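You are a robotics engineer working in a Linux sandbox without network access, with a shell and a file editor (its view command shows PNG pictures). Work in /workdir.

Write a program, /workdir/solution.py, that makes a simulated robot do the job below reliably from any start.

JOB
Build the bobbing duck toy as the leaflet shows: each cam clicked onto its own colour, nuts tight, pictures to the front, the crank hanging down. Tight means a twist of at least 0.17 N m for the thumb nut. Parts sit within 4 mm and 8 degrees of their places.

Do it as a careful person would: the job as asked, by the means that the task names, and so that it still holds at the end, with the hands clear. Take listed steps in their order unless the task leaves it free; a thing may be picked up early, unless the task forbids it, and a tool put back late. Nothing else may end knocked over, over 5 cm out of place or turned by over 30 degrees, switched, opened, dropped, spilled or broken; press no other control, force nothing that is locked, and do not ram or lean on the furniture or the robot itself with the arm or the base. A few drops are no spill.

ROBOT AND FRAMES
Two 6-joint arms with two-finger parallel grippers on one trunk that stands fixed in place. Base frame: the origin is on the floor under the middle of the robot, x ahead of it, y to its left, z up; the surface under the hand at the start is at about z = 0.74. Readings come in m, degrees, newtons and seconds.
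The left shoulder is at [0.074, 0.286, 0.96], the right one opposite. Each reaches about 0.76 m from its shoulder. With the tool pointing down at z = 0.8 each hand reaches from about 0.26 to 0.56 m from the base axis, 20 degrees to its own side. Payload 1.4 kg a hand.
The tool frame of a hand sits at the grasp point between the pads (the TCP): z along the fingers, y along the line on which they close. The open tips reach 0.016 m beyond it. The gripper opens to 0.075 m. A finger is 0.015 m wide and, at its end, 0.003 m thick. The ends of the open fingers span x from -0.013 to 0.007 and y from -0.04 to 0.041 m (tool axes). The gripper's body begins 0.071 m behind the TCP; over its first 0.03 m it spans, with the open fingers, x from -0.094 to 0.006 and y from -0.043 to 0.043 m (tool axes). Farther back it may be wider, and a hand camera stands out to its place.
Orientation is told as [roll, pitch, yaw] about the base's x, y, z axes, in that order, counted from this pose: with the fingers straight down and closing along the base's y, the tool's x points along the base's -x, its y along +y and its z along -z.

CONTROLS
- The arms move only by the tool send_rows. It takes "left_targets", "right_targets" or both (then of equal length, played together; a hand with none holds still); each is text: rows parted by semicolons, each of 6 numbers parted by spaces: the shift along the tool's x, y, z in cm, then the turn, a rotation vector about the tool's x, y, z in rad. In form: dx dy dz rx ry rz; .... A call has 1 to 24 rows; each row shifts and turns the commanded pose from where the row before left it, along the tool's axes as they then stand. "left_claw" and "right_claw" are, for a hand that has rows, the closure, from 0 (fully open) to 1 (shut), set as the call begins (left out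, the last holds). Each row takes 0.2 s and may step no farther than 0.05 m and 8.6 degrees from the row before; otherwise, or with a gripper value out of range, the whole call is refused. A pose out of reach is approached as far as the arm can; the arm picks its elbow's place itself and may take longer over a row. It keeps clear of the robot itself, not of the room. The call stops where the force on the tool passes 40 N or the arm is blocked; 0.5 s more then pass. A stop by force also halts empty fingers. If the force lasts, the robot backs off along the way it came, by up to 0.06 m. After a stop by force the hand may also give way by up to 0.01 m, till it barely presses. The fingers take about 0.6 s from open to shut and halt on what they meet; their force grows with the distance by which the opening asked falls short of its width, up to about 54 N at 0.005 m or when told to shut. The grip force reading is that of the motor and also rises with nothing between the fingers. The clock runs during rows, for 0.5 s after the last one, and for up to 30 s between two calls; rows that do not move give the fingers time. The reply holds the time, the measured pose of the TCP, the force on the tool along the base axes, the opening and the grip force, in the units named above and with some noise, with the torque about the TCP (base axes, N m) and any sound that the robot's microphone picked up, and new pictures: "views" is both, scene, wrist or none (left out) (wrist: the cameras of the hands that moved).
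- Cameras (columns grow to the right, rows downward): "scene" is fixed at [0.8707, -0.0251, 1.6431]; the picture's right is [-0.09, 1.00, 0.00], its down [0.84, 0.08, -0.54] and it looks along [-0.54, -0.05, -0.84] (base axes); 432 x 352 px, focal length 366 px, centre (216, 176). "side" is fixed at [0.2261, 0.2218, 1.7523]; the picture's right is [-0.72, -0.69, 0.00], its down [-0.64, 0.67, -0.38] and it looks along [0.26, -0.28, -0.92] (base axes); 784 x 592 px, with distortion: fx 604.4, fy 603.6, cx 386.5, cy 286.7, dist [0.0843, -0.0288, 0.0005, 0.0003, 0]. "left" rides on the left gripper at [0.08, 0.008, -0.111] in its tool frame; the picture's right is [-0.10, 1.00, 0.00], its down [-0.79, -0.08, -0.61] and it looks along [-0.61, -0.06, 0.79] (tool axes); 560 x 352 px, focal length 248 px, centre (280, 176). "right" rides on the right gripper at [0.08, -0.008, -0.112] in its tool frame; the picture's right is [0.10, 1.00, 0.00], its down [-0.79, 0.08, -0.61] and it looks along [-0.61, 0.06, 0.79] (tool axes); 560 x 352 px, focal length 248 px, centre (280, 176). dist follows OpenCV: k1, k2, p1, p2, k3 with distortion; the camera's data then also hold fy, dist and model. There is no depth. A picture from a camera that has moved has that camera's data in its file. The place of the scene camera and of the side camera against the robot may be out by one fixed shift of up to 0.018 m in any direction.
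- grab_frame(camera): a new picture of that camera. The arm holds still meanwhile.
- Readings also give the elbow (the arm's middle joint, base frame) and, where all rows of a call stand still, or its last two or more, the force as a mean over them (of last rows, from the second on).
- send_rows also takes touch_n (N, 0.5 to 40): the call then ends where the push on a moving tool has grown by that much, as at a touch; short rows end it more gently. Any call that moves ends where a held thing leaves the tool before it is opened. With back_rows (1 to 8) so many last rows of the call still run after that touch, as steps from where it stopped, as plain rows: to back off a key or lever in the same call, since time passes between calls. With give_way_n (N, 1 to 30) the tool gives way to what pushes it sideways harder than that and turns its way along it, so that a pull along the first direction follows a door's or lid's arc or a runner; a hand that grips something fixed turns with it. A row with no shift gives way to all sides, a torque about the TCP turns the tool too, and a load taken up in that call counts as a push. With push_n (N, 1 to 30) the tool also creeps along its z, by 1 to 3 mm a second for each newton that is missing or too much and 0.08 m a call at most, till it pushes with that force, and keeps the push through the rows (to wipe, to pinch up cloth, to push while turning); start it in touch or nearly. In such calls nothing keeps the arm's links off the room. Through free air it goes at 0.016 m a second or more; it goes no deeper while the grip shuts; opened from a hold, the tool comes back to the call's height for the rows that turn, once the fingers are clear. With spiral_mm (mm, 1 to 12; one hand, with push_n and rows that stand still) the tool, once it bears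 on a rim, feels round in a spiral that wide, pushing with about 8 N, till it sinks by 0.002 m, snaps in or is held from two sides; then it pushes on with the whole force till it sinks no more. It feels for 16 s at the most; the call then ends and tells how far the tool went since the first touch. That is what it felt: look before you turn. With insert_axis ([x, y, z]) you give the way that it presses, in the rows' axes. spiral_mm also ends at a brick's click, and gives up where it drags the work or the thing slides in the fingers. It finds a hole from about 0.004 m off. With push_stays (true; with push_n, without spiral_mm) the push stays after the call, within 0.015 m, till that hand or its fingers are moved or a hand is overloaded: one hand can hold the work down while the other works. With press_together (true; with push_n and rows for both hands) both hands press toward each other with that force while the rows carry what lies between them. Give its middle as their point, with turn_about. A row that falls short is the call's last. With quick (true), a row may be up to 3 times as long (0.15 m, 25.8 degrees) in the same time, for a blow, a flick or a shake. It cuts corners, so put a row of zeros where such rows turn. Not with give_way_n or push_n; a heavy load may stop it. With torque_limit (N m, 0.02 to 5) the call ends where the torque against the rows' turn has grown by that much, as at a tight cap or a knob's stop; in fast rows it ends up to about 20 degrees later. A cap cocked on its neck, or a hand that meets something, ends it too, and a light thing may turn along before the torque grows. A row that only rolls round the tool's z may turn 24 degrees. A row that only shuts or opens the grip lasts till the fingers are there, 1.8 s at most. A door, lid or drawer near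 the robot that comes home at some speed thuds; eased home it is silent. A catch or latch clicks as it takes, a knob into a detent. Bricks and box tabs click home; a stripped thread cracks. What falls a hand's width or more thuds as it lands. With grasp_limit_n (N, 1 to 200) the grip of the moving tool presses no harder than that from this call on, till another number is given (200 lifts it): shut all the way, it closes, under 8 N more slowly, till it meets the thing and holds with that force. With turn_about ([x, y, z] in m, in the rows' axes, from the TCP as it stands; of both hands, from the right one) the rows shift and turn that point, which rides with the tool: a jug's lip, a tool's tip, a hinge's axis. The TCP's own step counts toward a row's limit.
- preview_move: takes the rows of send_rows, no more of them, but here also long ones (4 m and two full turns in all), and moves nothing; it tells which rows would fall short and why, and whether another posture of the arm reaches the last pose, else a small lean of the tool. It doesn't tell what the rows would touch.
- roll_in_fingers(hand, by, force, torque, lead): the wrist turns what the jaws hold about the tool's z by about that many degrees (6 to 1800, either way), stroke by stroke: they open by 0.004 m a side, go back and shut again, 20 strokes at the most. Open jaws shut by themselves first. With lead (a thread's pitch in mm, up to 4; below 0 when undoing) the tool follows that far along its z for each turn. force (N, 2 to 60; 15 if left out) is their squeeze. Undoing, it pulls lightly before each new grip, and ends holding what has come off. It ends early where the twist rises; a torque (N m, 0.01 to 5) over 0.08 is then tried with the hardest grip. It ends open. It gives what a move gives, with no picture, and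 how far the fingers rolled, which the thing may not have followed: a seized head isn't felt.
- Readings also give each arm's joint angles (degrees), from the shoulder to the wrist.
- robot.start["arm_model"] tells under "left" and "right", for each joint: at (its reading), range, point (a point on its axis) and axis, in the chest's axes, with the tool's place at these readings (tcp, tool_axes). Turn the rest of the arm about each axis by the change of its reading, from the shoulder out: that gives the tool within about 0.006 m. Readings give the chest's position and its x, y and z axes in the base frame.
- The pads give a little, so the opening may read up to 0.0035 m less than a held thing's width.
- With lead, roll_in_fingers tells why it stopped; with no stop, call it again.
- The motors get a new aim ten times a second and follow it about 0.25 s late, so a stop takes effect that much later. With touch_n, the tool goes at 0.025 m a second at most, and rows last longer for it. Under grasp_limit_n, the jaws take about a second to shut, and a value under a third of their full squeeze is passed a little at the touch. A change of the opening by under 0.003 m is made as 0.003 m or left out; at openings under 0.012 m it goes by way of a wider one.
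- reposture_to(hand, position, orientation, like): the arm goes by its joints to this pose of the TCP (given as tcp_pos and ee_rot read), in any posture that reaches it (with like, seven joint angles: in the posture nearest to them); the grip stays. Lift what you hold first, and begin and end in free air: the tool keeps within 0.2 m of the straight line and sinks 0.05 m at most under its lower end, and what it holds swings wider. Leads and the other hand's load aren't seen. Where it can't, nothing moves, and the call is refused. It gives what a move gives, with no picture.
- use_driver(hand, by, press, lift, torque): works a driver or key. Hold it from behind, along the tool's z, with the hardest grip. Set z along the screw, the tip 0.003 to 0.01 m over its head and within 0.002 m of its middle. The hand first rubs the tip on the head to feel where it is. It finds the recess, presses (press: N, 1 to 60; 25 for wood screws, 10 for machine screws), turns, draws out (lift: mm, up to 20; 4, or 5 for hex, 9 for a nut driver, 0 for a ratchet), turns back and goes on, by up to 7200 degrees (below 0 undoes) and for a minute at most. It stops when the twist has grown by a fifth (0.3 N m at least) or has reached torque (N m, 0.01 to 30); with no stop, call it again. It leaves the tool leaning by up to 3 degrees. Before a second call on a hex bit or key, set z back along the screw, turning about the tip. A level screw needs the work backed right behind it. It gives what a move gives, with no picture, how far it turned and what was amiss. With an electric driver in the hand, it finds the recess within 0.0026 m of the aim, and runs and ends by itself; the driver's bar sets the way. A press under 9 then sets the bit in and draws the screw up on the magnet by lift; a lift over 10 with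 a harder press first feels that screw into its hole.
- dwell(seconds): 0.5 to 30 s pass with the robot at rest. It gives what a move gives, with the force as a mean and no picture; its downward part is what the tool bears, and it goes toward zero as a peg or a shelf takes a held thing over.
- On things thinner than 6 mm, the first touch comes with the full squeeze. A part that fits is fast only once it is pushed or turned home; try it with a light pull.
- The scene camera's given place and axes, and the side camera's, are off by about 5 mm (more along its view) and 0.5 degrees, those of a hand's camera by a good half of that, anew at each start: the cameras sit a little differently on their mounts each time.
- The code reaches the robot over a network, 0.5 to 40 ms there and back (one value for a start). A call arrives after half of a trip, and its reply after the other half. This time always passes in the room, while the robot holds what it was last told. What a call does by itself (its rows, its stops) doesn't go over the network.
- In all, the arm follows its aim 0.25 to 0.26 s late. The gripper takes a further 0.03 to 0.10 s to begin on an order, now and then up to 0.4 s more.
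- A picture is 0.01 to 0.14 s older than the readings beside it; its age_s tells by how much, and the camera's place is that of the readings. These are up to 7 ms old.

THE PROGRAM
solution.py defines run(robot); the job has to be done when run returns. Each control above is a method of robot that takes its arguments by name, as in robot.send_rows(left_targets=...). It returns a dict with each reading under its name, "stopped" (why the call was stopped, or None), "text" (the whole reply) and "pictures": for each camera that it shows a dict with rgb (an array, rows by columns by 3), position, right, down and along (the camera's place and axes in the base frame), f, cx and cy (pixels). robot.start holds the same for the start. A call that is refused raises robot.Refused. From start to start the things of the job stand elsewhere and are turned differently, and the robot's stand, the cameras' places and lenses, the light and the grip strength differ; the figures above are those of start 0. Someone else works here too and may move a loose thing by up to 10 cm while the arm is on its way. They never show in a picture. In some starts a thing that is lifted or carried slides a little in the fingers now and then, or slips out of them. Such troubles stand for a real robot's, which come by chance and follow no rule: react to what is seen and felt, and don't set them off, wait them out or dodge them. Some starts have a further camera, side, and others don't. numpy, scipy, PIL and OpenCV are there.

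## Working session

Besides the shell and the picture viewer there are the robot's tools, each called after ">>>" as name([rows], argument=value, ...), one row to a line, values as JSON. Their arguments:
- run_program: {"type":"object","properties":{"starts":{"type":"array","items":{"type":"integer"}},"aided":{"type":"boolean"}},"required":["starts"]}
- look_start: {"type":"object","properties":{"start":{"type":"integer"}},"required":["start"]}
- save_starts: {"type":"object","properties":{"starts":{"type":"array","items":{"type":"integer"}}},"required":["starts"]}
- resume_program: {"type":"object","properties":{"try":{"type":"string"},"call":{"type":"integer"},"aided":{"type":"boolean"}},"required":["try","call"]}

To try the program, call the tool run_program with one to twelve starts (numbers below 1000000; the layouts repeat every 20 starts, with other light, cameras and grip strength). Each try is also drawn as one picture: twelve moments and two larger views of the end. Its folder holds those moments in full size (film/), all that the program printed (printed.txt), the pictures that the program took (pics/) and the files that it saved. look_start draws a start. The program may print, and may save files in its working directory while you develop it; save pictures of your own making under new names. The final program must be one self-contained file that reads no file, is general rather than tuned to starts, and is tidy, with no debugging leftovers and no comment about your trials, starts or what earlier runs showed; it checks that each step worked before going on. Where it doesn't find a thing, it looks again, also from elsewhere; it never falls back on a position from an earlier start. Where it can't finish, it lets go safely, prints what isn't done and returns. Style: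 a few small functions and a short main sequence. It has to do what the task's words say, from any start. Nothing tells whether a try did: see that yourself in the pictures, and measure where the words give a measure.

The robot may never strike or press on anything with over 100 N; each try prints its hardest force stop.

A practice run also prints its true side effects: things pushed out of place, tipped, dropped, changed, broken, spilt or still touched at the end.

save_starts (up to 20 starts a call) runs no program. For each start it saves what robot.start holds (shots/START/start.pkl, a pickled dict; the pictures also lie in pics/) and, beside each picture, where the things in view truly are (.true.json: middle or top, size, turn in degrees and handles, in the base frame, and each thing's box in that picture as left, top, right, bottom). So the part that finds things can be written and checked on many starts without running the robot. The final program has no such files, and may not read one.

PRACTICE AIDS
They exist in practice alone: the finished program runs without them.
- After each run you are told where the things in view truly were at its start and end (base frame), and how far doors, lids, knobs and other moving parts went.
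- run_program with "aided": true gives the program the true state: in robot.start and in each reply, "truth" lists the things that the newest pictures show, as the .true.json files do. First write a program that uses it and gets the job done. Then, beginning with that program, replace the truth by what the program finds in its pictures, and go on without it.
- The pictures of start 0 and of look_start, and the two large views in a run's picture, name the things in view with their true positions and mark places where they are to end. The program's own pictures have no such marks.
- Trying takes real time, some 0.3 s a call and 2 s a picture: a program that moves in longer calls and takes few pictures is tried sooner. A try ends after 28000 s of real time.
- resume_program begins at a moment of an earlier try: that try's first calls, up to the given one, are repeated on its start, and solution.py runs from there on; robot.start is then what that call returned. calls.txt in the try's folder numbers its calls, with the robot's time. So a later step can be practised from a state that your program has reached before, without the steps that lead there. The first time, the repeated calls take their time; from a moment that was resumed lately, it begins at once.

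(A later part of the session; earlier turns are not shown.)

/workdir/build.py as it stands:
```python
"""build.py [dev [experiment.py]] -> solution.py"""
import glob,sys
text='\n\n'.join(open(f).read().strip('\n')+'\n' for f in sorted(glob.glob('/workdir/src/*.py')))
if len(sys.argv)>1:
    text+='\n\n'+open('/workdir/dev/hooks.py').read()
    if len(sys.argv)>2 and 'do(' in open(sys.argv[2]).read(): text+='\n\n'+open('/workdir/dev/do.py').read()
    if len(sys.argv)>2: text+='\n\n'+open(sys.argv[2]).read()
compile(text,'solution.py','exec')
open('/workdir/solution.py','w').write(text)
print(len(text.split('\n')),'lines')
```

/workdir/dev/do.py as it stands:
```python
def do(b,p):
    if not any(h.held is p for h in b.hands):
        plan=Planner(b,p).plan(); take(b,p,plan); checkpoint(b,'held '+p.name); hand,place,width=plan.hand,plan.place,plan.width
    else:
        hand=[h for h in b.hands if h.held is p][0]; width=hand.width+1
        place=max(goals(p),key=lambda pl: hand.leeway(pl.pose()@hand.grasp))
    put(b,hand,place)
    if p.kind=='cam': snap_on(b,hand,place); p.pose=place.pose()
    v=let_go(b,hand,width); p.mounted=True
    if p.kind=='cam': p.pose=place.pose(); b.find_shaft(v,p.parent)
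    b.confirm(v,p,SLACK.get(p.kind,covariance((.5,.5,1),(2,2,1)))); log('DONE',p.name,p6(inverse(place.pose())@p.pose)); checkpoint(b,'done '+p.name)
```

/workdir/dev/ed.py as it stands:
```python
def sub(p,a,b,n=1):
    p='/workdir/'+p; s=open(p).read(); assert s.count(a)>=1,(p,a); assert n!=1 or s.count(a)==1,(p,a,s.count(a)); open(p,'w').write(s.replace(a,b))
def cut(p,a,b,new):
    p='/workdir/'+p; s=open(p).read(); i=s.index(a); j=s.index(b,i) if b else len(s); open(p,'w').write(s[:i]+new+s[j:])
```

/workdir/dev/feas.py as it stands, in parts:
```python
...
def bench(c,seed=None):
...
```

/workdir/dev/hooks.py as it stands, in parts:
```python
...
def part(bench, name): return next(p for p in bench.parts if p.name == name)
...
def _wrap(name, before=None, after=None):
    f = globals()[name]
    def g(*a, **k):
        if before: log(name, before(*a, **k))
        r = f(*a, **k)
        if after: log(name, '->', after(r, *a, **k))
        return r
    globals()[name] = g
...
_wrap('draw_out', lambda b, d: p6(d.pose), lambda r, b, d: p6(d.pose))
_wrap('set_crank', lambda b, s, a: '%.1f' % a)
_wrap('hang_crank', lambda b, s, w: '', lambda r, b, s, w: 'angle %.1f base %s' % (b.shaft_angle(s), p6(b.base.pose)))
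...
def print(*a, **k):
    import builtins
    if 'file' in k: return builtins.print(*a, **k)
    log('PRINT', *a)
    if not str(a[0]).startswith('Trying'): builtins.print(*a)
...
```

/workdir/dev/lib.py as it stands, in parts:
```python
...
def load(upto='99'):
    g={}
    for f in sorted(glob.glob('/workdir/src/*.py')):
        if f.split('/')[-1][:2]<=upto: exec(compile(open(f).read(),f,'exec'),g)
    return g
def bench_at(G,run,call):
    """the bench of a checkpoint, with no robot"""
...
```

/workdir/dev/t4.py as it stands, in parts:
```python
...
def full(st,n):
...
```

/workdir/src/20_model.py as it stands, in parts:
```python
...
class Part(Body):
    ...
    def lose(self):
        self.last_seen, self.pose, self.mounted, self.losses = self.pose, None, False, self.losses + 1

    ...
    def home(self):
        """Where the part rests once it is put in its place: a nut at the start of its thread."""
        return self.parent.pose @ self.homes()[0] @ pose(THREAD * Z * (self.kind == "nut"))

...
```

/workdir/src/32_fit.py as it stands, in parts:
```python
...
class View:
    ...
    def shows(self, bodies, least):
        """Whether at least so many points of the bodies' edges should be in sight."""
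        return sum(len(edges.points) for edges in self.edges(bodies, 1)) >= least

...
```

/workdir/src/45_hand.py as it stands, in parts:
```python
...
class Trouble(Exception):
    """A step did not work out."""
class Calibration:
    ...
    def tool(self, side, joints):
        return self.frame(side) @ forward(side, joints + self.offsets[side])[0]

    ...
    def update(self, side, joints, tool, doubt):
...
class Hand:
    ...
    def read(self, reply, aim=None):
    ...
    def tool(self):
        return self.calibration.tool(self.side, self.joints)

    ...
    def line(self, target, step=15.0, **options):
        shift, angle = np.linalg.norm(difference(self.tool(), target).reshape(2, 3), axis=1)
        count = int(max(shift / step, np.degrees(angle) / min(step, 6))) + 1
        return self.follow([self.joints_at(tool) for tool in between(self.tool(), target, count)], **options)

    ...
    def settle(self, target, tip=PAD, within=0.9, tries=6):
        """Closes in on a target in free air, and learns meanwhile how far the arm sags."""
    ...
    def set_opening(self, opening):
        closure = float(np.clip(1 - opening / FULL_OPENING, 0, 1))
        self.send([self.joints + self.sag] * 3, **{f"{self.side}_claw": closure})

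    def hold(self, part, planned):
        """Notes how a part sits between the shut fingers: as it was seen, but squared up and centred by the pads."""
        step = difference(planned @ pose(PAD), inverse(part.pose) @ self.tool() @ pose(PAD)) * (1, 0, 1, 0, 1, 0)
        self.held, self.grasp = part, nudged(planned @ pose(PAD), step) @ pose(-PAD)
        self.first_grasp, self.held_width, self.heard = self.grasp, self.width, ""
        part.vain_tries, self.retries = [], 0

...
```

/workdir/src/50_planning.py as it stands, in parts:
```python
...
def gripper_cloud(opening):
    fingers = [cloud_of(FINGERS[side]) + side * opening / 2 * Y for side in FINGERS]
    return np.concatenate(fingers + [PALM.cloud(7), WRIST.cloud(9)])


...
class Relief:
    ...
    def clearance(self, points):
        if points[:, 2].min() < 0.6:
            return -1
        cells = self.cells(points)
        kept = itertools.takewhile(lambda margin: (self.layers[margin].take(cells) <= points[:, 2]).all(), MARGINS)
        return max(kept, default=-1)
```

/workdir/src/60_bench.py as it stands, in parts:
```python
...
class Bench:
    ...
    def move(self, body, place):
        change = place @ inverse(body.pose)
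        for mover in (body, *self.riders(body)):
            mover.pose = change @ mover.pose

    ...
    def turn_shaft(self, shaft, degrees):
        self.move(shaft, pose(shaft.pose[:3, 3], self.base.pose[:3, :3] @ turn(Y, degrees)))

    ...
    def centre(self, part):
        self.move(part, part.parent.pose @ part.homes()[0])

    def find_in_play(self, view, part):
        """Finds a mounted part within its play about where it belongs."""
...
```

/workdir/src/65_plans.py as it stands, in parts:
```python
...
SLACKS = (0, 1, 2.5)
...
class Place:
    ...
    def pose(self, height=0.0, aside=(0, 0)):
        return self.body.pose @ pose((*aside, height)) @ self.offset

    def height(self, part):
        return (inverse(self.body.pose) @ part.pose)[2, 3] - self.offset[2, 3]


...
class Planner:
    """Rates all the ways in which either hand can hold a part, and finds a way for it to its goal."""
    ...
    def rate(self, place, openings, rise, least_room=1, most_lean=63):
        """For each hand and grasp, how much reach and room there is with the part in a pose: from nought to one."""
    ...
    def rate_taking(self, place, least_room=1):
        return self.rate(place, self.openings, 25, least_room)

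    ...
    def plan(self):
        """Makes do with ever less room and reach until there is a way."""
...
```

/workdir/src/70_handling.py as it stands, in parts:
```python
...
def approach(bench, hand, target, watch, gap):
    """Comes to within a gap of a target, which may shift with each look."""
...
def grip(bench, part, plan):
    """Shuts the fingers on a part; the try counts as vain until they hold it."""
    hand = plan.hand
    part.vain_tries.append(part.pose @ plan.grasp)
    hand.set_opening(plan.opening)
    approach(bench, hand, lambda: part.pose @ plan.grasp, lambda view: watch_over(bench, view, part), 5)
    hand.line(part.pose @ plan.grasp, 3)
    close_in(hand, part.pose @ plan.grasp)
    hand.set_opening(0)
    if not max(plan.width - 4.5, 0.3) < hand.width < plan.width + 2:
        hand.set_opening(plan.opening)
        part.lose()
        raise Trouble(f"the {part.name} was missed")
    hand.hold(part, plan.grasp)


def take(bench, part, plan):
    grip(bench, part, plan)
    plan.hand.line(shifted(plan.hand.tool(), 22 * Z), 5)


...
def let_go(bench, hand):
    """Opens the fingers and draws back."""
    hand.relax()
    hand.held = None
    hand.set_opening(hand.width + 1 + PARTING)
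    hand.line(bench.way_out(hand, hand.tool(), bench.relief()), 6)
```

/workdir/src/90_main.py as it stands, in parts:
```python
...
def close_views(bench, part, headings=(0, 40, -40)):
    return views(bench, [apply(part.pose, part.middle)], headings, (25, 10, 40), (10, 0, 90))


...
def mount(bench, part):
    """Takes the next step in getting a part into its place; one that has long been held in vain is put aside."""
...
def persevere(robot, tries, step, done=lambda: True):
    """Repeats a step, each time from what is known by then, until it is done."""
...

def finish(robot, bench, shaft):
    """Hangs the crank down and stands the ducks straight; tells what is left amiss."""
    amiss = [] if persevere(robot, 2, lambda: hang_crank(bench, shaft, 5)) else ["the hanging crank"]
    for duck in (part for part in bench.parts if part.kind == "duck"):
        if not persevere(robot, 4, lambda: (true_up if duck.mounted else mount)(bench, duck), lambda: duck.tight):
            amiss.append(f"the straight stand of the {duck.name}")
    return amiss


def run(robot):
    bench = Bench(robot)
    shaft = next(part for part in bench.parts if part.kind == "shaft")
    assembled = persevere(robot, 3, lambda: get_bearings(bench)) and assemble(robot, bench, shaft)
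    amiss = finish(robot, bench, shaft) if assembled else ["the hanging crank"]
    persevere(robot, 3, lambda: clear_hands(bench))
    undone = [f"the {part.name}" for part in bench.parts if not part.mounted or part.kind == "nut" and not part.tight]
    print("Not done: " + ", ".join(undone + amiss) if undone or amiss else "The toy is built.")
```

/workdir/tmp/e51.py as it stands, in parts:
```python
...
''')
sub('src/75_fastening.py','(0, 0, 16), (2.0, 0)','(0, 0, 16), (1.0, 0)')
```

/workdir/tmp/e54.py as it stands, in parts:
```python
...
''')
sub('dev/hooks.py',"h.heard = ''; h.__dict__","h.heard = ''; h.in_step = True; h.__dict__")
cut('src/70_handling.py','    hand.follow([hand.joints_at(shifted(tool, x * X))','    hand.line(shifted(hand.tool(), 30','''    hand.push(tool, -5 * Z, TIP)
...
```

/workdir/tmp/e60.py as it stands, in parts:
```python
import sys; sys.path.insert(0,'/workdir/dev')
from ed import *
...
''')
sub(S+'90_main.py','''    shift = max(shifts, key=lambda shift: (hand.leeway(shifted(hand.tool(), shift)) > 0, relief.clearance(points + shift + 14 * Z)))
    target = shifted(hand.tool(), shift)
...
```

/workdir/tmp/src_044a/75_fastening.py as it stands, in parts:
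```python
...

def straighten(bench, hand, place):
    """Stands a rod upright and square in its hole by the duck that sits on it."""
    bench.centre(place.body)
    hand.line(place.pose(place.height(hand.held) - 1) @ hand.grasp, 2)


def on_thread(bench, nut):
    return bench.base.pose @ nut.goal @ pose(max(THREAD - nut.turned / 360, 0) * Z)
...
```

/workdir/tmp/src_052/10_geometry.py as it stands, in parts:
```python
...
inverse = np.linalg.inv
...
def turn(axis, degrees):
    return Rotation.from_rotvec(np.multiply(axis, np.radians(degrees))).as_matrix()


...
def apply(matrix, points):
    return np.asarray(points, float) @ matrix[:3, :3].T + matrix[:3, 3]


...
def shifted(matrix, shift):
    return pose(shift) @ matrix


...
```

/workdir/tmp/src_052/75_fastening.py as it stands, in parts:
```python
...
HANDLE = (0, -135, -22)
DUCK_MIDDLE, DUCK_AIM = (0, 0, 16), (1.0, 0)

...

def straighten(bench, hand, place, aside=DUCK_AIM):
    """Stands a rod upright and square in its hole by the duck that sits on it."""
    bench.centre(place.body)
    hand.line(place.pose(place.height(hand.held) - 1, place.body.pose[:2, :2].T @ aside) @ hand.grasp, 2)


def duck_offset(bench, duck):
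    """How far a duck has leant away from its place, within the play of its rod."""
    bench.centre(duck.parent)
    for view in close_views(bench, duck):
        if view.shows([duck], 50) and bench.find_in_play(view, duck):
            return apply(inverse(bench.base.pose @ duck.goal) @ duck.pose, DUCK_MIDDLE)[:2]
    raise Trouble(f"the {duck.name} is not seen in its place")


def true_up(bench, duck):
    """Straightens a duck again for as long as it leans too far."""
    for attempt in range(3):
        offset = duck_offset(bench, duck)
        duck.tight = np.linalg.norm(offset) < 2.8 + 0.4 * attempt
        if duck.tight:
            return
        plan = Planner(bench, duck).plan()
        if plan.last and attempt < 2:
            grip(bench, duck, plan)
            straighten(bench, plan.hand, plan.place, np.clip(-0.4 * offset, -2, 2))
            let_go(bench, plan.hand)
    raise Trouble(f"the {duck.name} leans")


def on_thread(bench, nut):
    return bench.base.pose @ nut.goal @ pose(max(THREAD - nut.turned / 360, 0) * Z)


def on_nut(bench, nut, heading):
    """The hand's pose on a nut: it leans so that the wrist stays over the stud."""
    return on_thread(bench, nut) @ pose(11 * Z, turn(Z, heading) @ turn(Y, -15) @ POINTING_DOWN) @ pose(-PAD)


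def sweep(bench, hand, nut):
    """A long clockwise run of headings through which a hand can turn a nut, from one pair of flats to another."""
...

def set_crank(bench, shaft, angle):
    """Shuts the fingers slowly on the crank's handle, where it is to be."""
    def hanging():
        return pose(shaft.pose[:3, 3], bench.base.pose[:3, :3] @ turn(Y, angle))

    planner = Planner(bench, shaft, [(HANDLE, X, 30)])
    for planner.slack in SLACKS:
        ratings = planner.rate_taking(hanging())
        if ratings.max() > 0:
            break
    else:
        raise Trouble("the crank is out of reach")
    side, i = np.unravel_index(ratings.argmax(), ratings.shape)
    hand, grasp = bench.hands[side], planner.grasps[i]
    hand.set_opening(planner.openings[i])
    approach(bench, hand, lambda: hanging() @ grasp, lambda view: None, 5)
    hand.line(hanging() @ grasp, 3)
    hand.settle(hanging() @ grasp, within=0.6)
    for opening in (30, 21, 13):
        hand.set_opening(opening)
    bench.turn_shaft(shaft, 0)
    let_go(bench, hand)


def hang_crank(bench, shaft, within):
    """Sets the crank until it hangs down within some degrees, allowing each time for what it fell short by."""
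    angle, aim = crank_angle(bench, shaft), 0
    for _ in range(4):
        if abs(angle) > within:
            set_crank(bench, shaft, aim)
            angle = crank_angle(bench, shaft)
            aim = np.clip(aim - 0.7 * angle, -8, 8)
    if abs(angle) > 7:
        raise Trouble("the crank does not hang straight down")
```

```bash
cd /workdir; cat > tmp/e61.py <<'E'
import sys; sys.path.insert(0,'/workdir/dev')
from ed import *
S='src/'
sub(S+'75_fastening.py','DUCK_MIDDLE, DUCK_AIM = (0, 0, 16), (1.0, 0)','DUCK_MIDDLE = 16 * Z')
cut(S+'75_fastening.py','def straighten(','def on_thread(','''def straighten(bench, hand, place):
    """Stands a rod upright and square in its hole by the duck that sits on it."""
    bench.centre(place.body)
    hand.line(place.pose(place.height(hand.held) - 1, place.body.pose[0, :2]) @ hand.grasp, 2)


''')
cut(S+'75_fastening.py','def set_crank(','def hang_crank(','''def coax(bench, part, grip, place, openings, watch=lambda view: None):
    """Moves a mounted part within its play: the fingers shut step by step where it is to be."""
    planner = Planner(bench, part, [grip])
    for planner.slack in SLACKS:
        ratings = np.minimum(planner.rate_taking(place()), planner.rate(place(), np.full(len(planner.grasps), min(openings)), 0))
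        if ratings.max() > 0:
            break
    else:
        raise Trouble(f"the {part.name} is out of reach")
    side, i = np.unravel_index(ratings.argmax(), ratings.shape)
    hand, grasp = bench.hands[side], planner.grasps[i]
    hand.set_opening(planner.openings[i])
    approach(bench, hand, lambda: place() @ grasp, watch, 5)
    hand.line(place() @ grasp, 3)
    hand.settle(place() @ grasp, within=0.6)
    for opening in openings:
        hand.set_opening(opening)
    bench.move(part, place())
    let_go(bench, hand)


def set_crank(bench, shaft, angle):
    def hanging():
        return pose(shaft.pose[:3, 3], bench.base.pose[:3, :3] @ turn(Y, angle))

    coax(bench, shaft, (HANDLE, X, 30), hanging, (30, 21, 13))
    bench.turn_shaft(shaft, 0)


''')
s=open('/workdir/src/75_fastening.py').read()
open('/workdir/src/75_fastening.py','w').write(s.rstrip('\n')+'''


def duck_offset(bench, duck):
    """How far a duck has leant forward or back from its place, within the play of its rod."""
    bench.centre(duck.parent)
    for view in close_views(bench, duck):
        if view.shows([duck], 50) and bench.find_in_play(view, duck):
            return apply(inverse(bench.base.pose @ duck.goal) @ duck.pose, DUCK_MIDDLE)[0]
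    duck.lose()
    raise Trouble(f"the {duck.name} is not seen in its place")


def set_duck(bench, duck, shift):
    def upright():
        return pose(apply(duck.pose, DUCK_MIDDLE), bench.base.pose[:3, :3]) @ pose(shift * X - DUCK_MIDDLE)

    coax(bench, duck, (DUCK_MIDDLE, X, 25), upright, (31, 27.5, 24, 20.7, 17.5, 33), lambda view: bench.find_in_play(view, duck))


def true_up(bench, ducks):
    """Tips the duck that leans most just past upright, where its rod rests on the other side of the hole, until all stand well."""
    aims = {(duck, side): 1.6 * side for duck in ducks for side in (1, -1)}
    for attempt in range(10):
        offsets = {duck: duck_offset(bench, duck) for duck in ducks}
        duck = max(ducks, key=lambda duck: abs(offsets[duck]))
        if abs(offsets[duck]) < 2.4 + 0.12 * attempt:
            return
        side = -np.sign(offsets[duck])
        set_duck(bench, duck, aims[duck, side] - offsets[duck])
        aims[duck, side] += 0.5 * side
        aims[duck, -side] = -1.3 * side
    raise Trouble("the ducks lean")
''')
cut(S+'90_main.py','def finish(','def run(','''def finish(robot, bench, shaft):
    """Hangs the crank down and stands the ducks straight; tells what is left amiss."""
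    amiss = [] if persevere(robot, 2, lambda: hang_crank(bench, shaft, 5)) else ["the hanging crank"]
    ducks = [part for part in bench.parts if part.kind == "duck"]
    for _ in range(3):
        present = all(duck.mounted or persevere(robot, 8, lambda: mount(bench, duck), lambda: duck.mounted) for duck in ducks)
        if present and persevere(robot, 1, lambda: true_up(bench, ducks)):
            return amiss
    return amiss + ["the straight stand of the ducks"]


''')
sub('dev/hooks.py',"_wrap('set_crank',","_wrap('set_duck', lambda b, d, s: '%s %.1f' % (d.name, s))\n_wrap('set_crank',")
E
python3 tmp/e61.py; cat exp/e18.py; grep -n "grip(" src/*.py; grep -n "call 8[4-7]\|^8[4-7][0-9] " runs/052_start137/calls.txt | head -0; dev/lg.sh 52 137 843 875 | cut -c1-110
```

```text
CK={'27':830,'21':793,'38':828,'39':810}
def experiment(robot):
    s=os.getcwd().split('start')[-1]
    bench=restore(robot,'/workdir/runs/038_start%s/ck/%d.pkl'%(s,CK[s])); going=True; shaft=part(bench,'crank shaft')
    for p in bench.parts:
        if p.mounted: continue
        going = going and persevere(robot, lambda: carry(bench, p), lambda: p.mounted, 4)
    persevere(robot, lambda: hang_crank(bench, shaft), lambda: True, 2)
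    persevere(robot, lambda: clear_hands(bench), lambda: True, 3)
src/70_handling.py:43:def grip(bench, part, plan):
src/70_handling.py:60:    grip(bench, part, plan)
[843 1506] LOOK 135 l (1.9 2.0 0.4 | 0 0.1 0.2) 0.84/424 0.91/467 0.99/295 
[843 1506] fit left bulrush ok 0.85/109 (0.2 0.3 0.1 | 0.2 0.6 0.2) s1
[843 1506] DONE left bulrush (0 0 0 | 0 0 0)
[843 1506] take card frog left w4 lean 0 leeway 31
[847 1516] LOOK 136 l (-0.1 -0.2 -0.1 | 0 0 0.1) 0.85/608 0.99/564 
[847 1516] fit card frog ok 0.83/43 (-0.3 0.7 0 | 0 0.1 -1.2) s1
[849 1518] LOOK 137 l (-0.1 -0.7 -0.1 | 0 0 -0.2) 0.86/605 0.99/585 
[849 1518] fit card frog ok 0.84/59 (0.4 -0.1 0 | 0 0 1.7) s1
[852 1523] take -> width 3.5/3.5 grasp off (0.5 0 0.6 | 0 0 0)
[852 1523] put card frog -> base (-49.6 0 25.9 | 0 -7.0 0)
[855 1530] LOOK 138 l (-0.7 -0.1 -0.4 | 0 0 0) 0.94/340 0.00/0 0.97/142 
[855 1530] fit card frog ok 0.75/39 (0.1 0 0 | 0 0 -0.2) s1
[857 1532] LOOK 139 l (0.4 0.3 0.1 | 0 0 0) 0.90/347 0.00/0 0.98/130 
[857 1532] fit card frog ok 0.70/39 (0.2 -0.1 0 | 0 0 -0.1) s1
[857 1532] slide_in [0. 0.] from (0.9 0.6 7.7 | -0.1 -0.2 0.1)
[859 1535] press 2 ((0, 0, 0),) (0.2 0.1 -0.9 | 0 -0.1 0.1) -> (0.2 0 -1.7 | -0.1 -0.2 0.1) [-0.7, 0.3, 1.2]
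[859 1535] slide_in -> True (0.2 0 -1.7 | -0.1 -0.2 0.1)
[867 1554] LOOK 140 r (-0.4 -0.1 0 | 0 0.1 0.1) 0.99/499 0.91/422 0.99/280 
[867 1554] fit card frog ok 0.80/59 (-0.1 -0.4 0.2 | -0.2 -0.1 0.2) s1
[867 1554] DONE card frog (0 0 0 | 0 0 0)
[867 1554] hang_crank 
[869 1560] LOOK 141 r (-0.2 -0.1 -0.3 | -0.3 0 -0.1) 0.95/583 1.00/105 1.00/160 
[869 1560] fit crank shaft ok 0.81/52 (-0.1 0.2 0 | 0 1.1 -0.1) s1
[869 1560] turn 1.2
[869 1560] fit crank shaft ok 0.82/55 (0 0 0 | 0 -0.3 0) s0
[869 1560] hang_crank -> angle 0.9 base (-2.1 1.3 0.4 | 0 -0.2 1.2)
[872 1572] LOOK 142 l (0.3 1.1 0.5 | 0 0 0) 0.88/288 0.99/335 1.00/13 base(-0.6 0.4 0 | 0 0 0) 
[872 1572] fit red cam's duck ok 0.84/91 (-2.7 -0.1 -0.1 | 0 -3.8 -0.7) s2
[872 1572] duck_offset -> red cam's duck [-4.5 0.5]
[875 1579] LOOK 143 l (0.2 0.5 -0.7 | 0.2 0 0.1) 0.78/517 0.93/41 0.93/87 base(0.7 0.7 0 | 0 0 0) 
[875 1579] fit red cam's duck ok 0.73/61 (-2.2 0.4 0 | -0.7 -3.0 0.1) s2
```

```bash
cd /workdir; cat > tmp/e62.py <<'E'
import sys; sys.path.insert(0,'/workdir/dev')
from ed import *
S='src/'
sub(S+'70_handling.py','''def grip(bench, part, plan):
    """Shuts the fingers on a part; the try counts as vain until they hold it."""''','''def take(bench, part, plan):
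    """Grips a part and lifts it; the try counts as vain until the fingers hold it."""''')
sub(S+'70_handling.py','''    hand.hold(part, plan.grasp)


def take(bench, part, plan):
    grip(bench, part, plan)
    plan.hand.line(shifted(plan.hand.tool(), 22 * Z), 5)
''','''    hand.hold(part, plan.grasp)
    hand.line(shifted(hand.tool(), 22 * Z), 5)
''')
sub(S+'75_fastening.py','''    hand.line(place.pose(place.height(hand.held) - 1, place.body.pose[0, :2]) @ hand.grasp, 2)
''','''    hand.line(shifted(place.pose(place.height(hand.held) - 1), X) @ hand.grasp, 2)
''')
sub(S+'75_fastening.py','''        ratings = np.minimum(planner.rate_taking(place()), planner.rate(place(), np.full(len(planner.grasps), min(openings)), 0))
''','''        shut = planner.rate(place(), np.full(len(planner.grasps), min(openings)), 0)
        ratings = np.minimum(planner.rate_taking(place()), shut) * (planner.merits == 1)
''')
E
python3 tmp/e62.py; cat > dev/t56.py <<'E'
from lib import *
G=load(); globals().update(G)
np.set_printoptions(precision=1,suppress=True,linewidth=200)
import os
for s in (152,156,130,131,133,134,135,137,138,139,143,148):
    ck=max(int(f[:-4]) for f in os.listdir('/workdir/runs/052_start%d/ck'%s))
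    b,named=bench_at(G,'52:%d'%s,ck); out=[]
    for p,grip,shut in [(named[c+" cam's duck"],(DUCK_MIDDLE,X,25),17.5) for c in ('red','green','blue')]+[(named['crank shaft'],(HANDLE,X,30),13)]:
        pl=Planner(b,p,[grip]); place=shifted(p.home(),1.6*X)
        for pl.slack in SLACKS:
            r=np.minimum(pl.rate_taking(place),pl.rate(place,np.full(len(pl.grasps),shut),0))*(pl.merits==1)
            if r.max()>0: break
        side,i=np.unravel_index(r.argmax(),r.shape); t=place@pl.grasps[i]
        out.append('%s s%g r%.2f o%.0f lean %.0f room %d/%d'%('lr'[side],pl.slack,r.max(),pl.openings[i],np.degrees(np.arccos(-t[2,2].clip(-1,1))),*[pl.surroundings.clearance(apply(t,gripper_cloud(round(o)))) for o in (pl.openings[i],shut)]))
    print(s,' | '.join(out))
E
cd dev; python3 t56.py
```

```text
152 l s0 r0.83 o39 lean 0 room 10/1 | r s0 r0.87 o39 lean 0 room 7/2 | r s0 r0.83 o39 lean 0 room 7/1 | r s0 r0.94 o44 lean 15 room 7/7
156 l s0 r0.83 o39 lean 0 room 7/1 | l s0 r0.83 o39 lean 0 room 7/1 | r s0 r0.83 o39 lean 0 room 7/1 | r s0 r0.91 o44 lean 30 room 7/7
130 r s0 r0.78 o39 lean 30 room 10/1 | r s0 r0.80 o39 lean 20 room 7/1 | r s0 r0.86 o39 lean 5 room 7/2 | r s0 r0.94 o44 lean 15 room 7/7
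131 l s0 r0.87 o39 lean 0 room 7/2 | r s0 r0.83 o39 lean 0 room 7/1 | r s0 r0.87 o39 lean 0 room 7/2 | r s0 r0.94 o44 lean 15 room 7/7
133 l s0 r0.81 o39 lean 15 room 10/1 | r s0 r0.85 o39 lean 10 room 7/2 | r s0 r0.87 o39 lean 0 room 7/2 | r s0 r0.94 o44 lean 15 room 7/7
134 r s0 r0.87 o39 lean 0 room 10/2 | r s0 r0.83 o39 lean 0 room 7/1 | r s0 r0.83 o39 lean 0 room 7/1 | r s0 r0.94 o44 lean 15 room 7/7
135 l s0 r0.83 o39 lean 25 room 10/2 | l s0 r0.82 o39 lean 30 room 7/2 | r s0 r0.84 o39 lean 20 room 5/2 | r s0 r0.94 o44 lean 15 room 7/7
137 l s0 r0.83 o39 lean 0 room 7/1 | r s0 r0.82 o39 lean 5 room 7/1 | r s0 r0.83 o39 lean 0 room 7/1 | r s0 r0.94 o44 lean 15 room 7/7
138 l s0 r0.81 o39 lean 15 room 10/1 | r s0 r0.81 o39 lean 10 room 7/1 | r s0 r0.83 o39 lean 0 room 7/1 | r s0 r0.94 o44 lean 15 room 7/7
139 r s0 r0.87 o39 lean 0 room 10/2 | r s0 r0.83 o39 lean 0 room 10/1 | r s0 r0.83 o39 lean 0 room 7/1 | r s0 r0.94 o44 lean 15 room 7/7
143 l s0 r0.87 o39 lean 0 room 7/2 | l s0 r0.83 o39 lean 0 room 7/1 | l s0 r0.83 o39 lean 0 room 7/1 | r s0 r0.90 o44 lean 35 room 5/5
148 r s0 r0.81 o39 lean 10 room 10/1 | r s0 r0.83 o39 lean 0 room 7/1 | r s0 r0.87 o39 lean 0 room 7/2 | r s0 r0.94 o44 lean 15 room 7/7
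```

```bash
cd /workdir; python3 build.py dev; python3 -c "import runpy; runpy.run_path('solution.py')"; cp -r src tmp/src_053
```

```text
2466 lines
```

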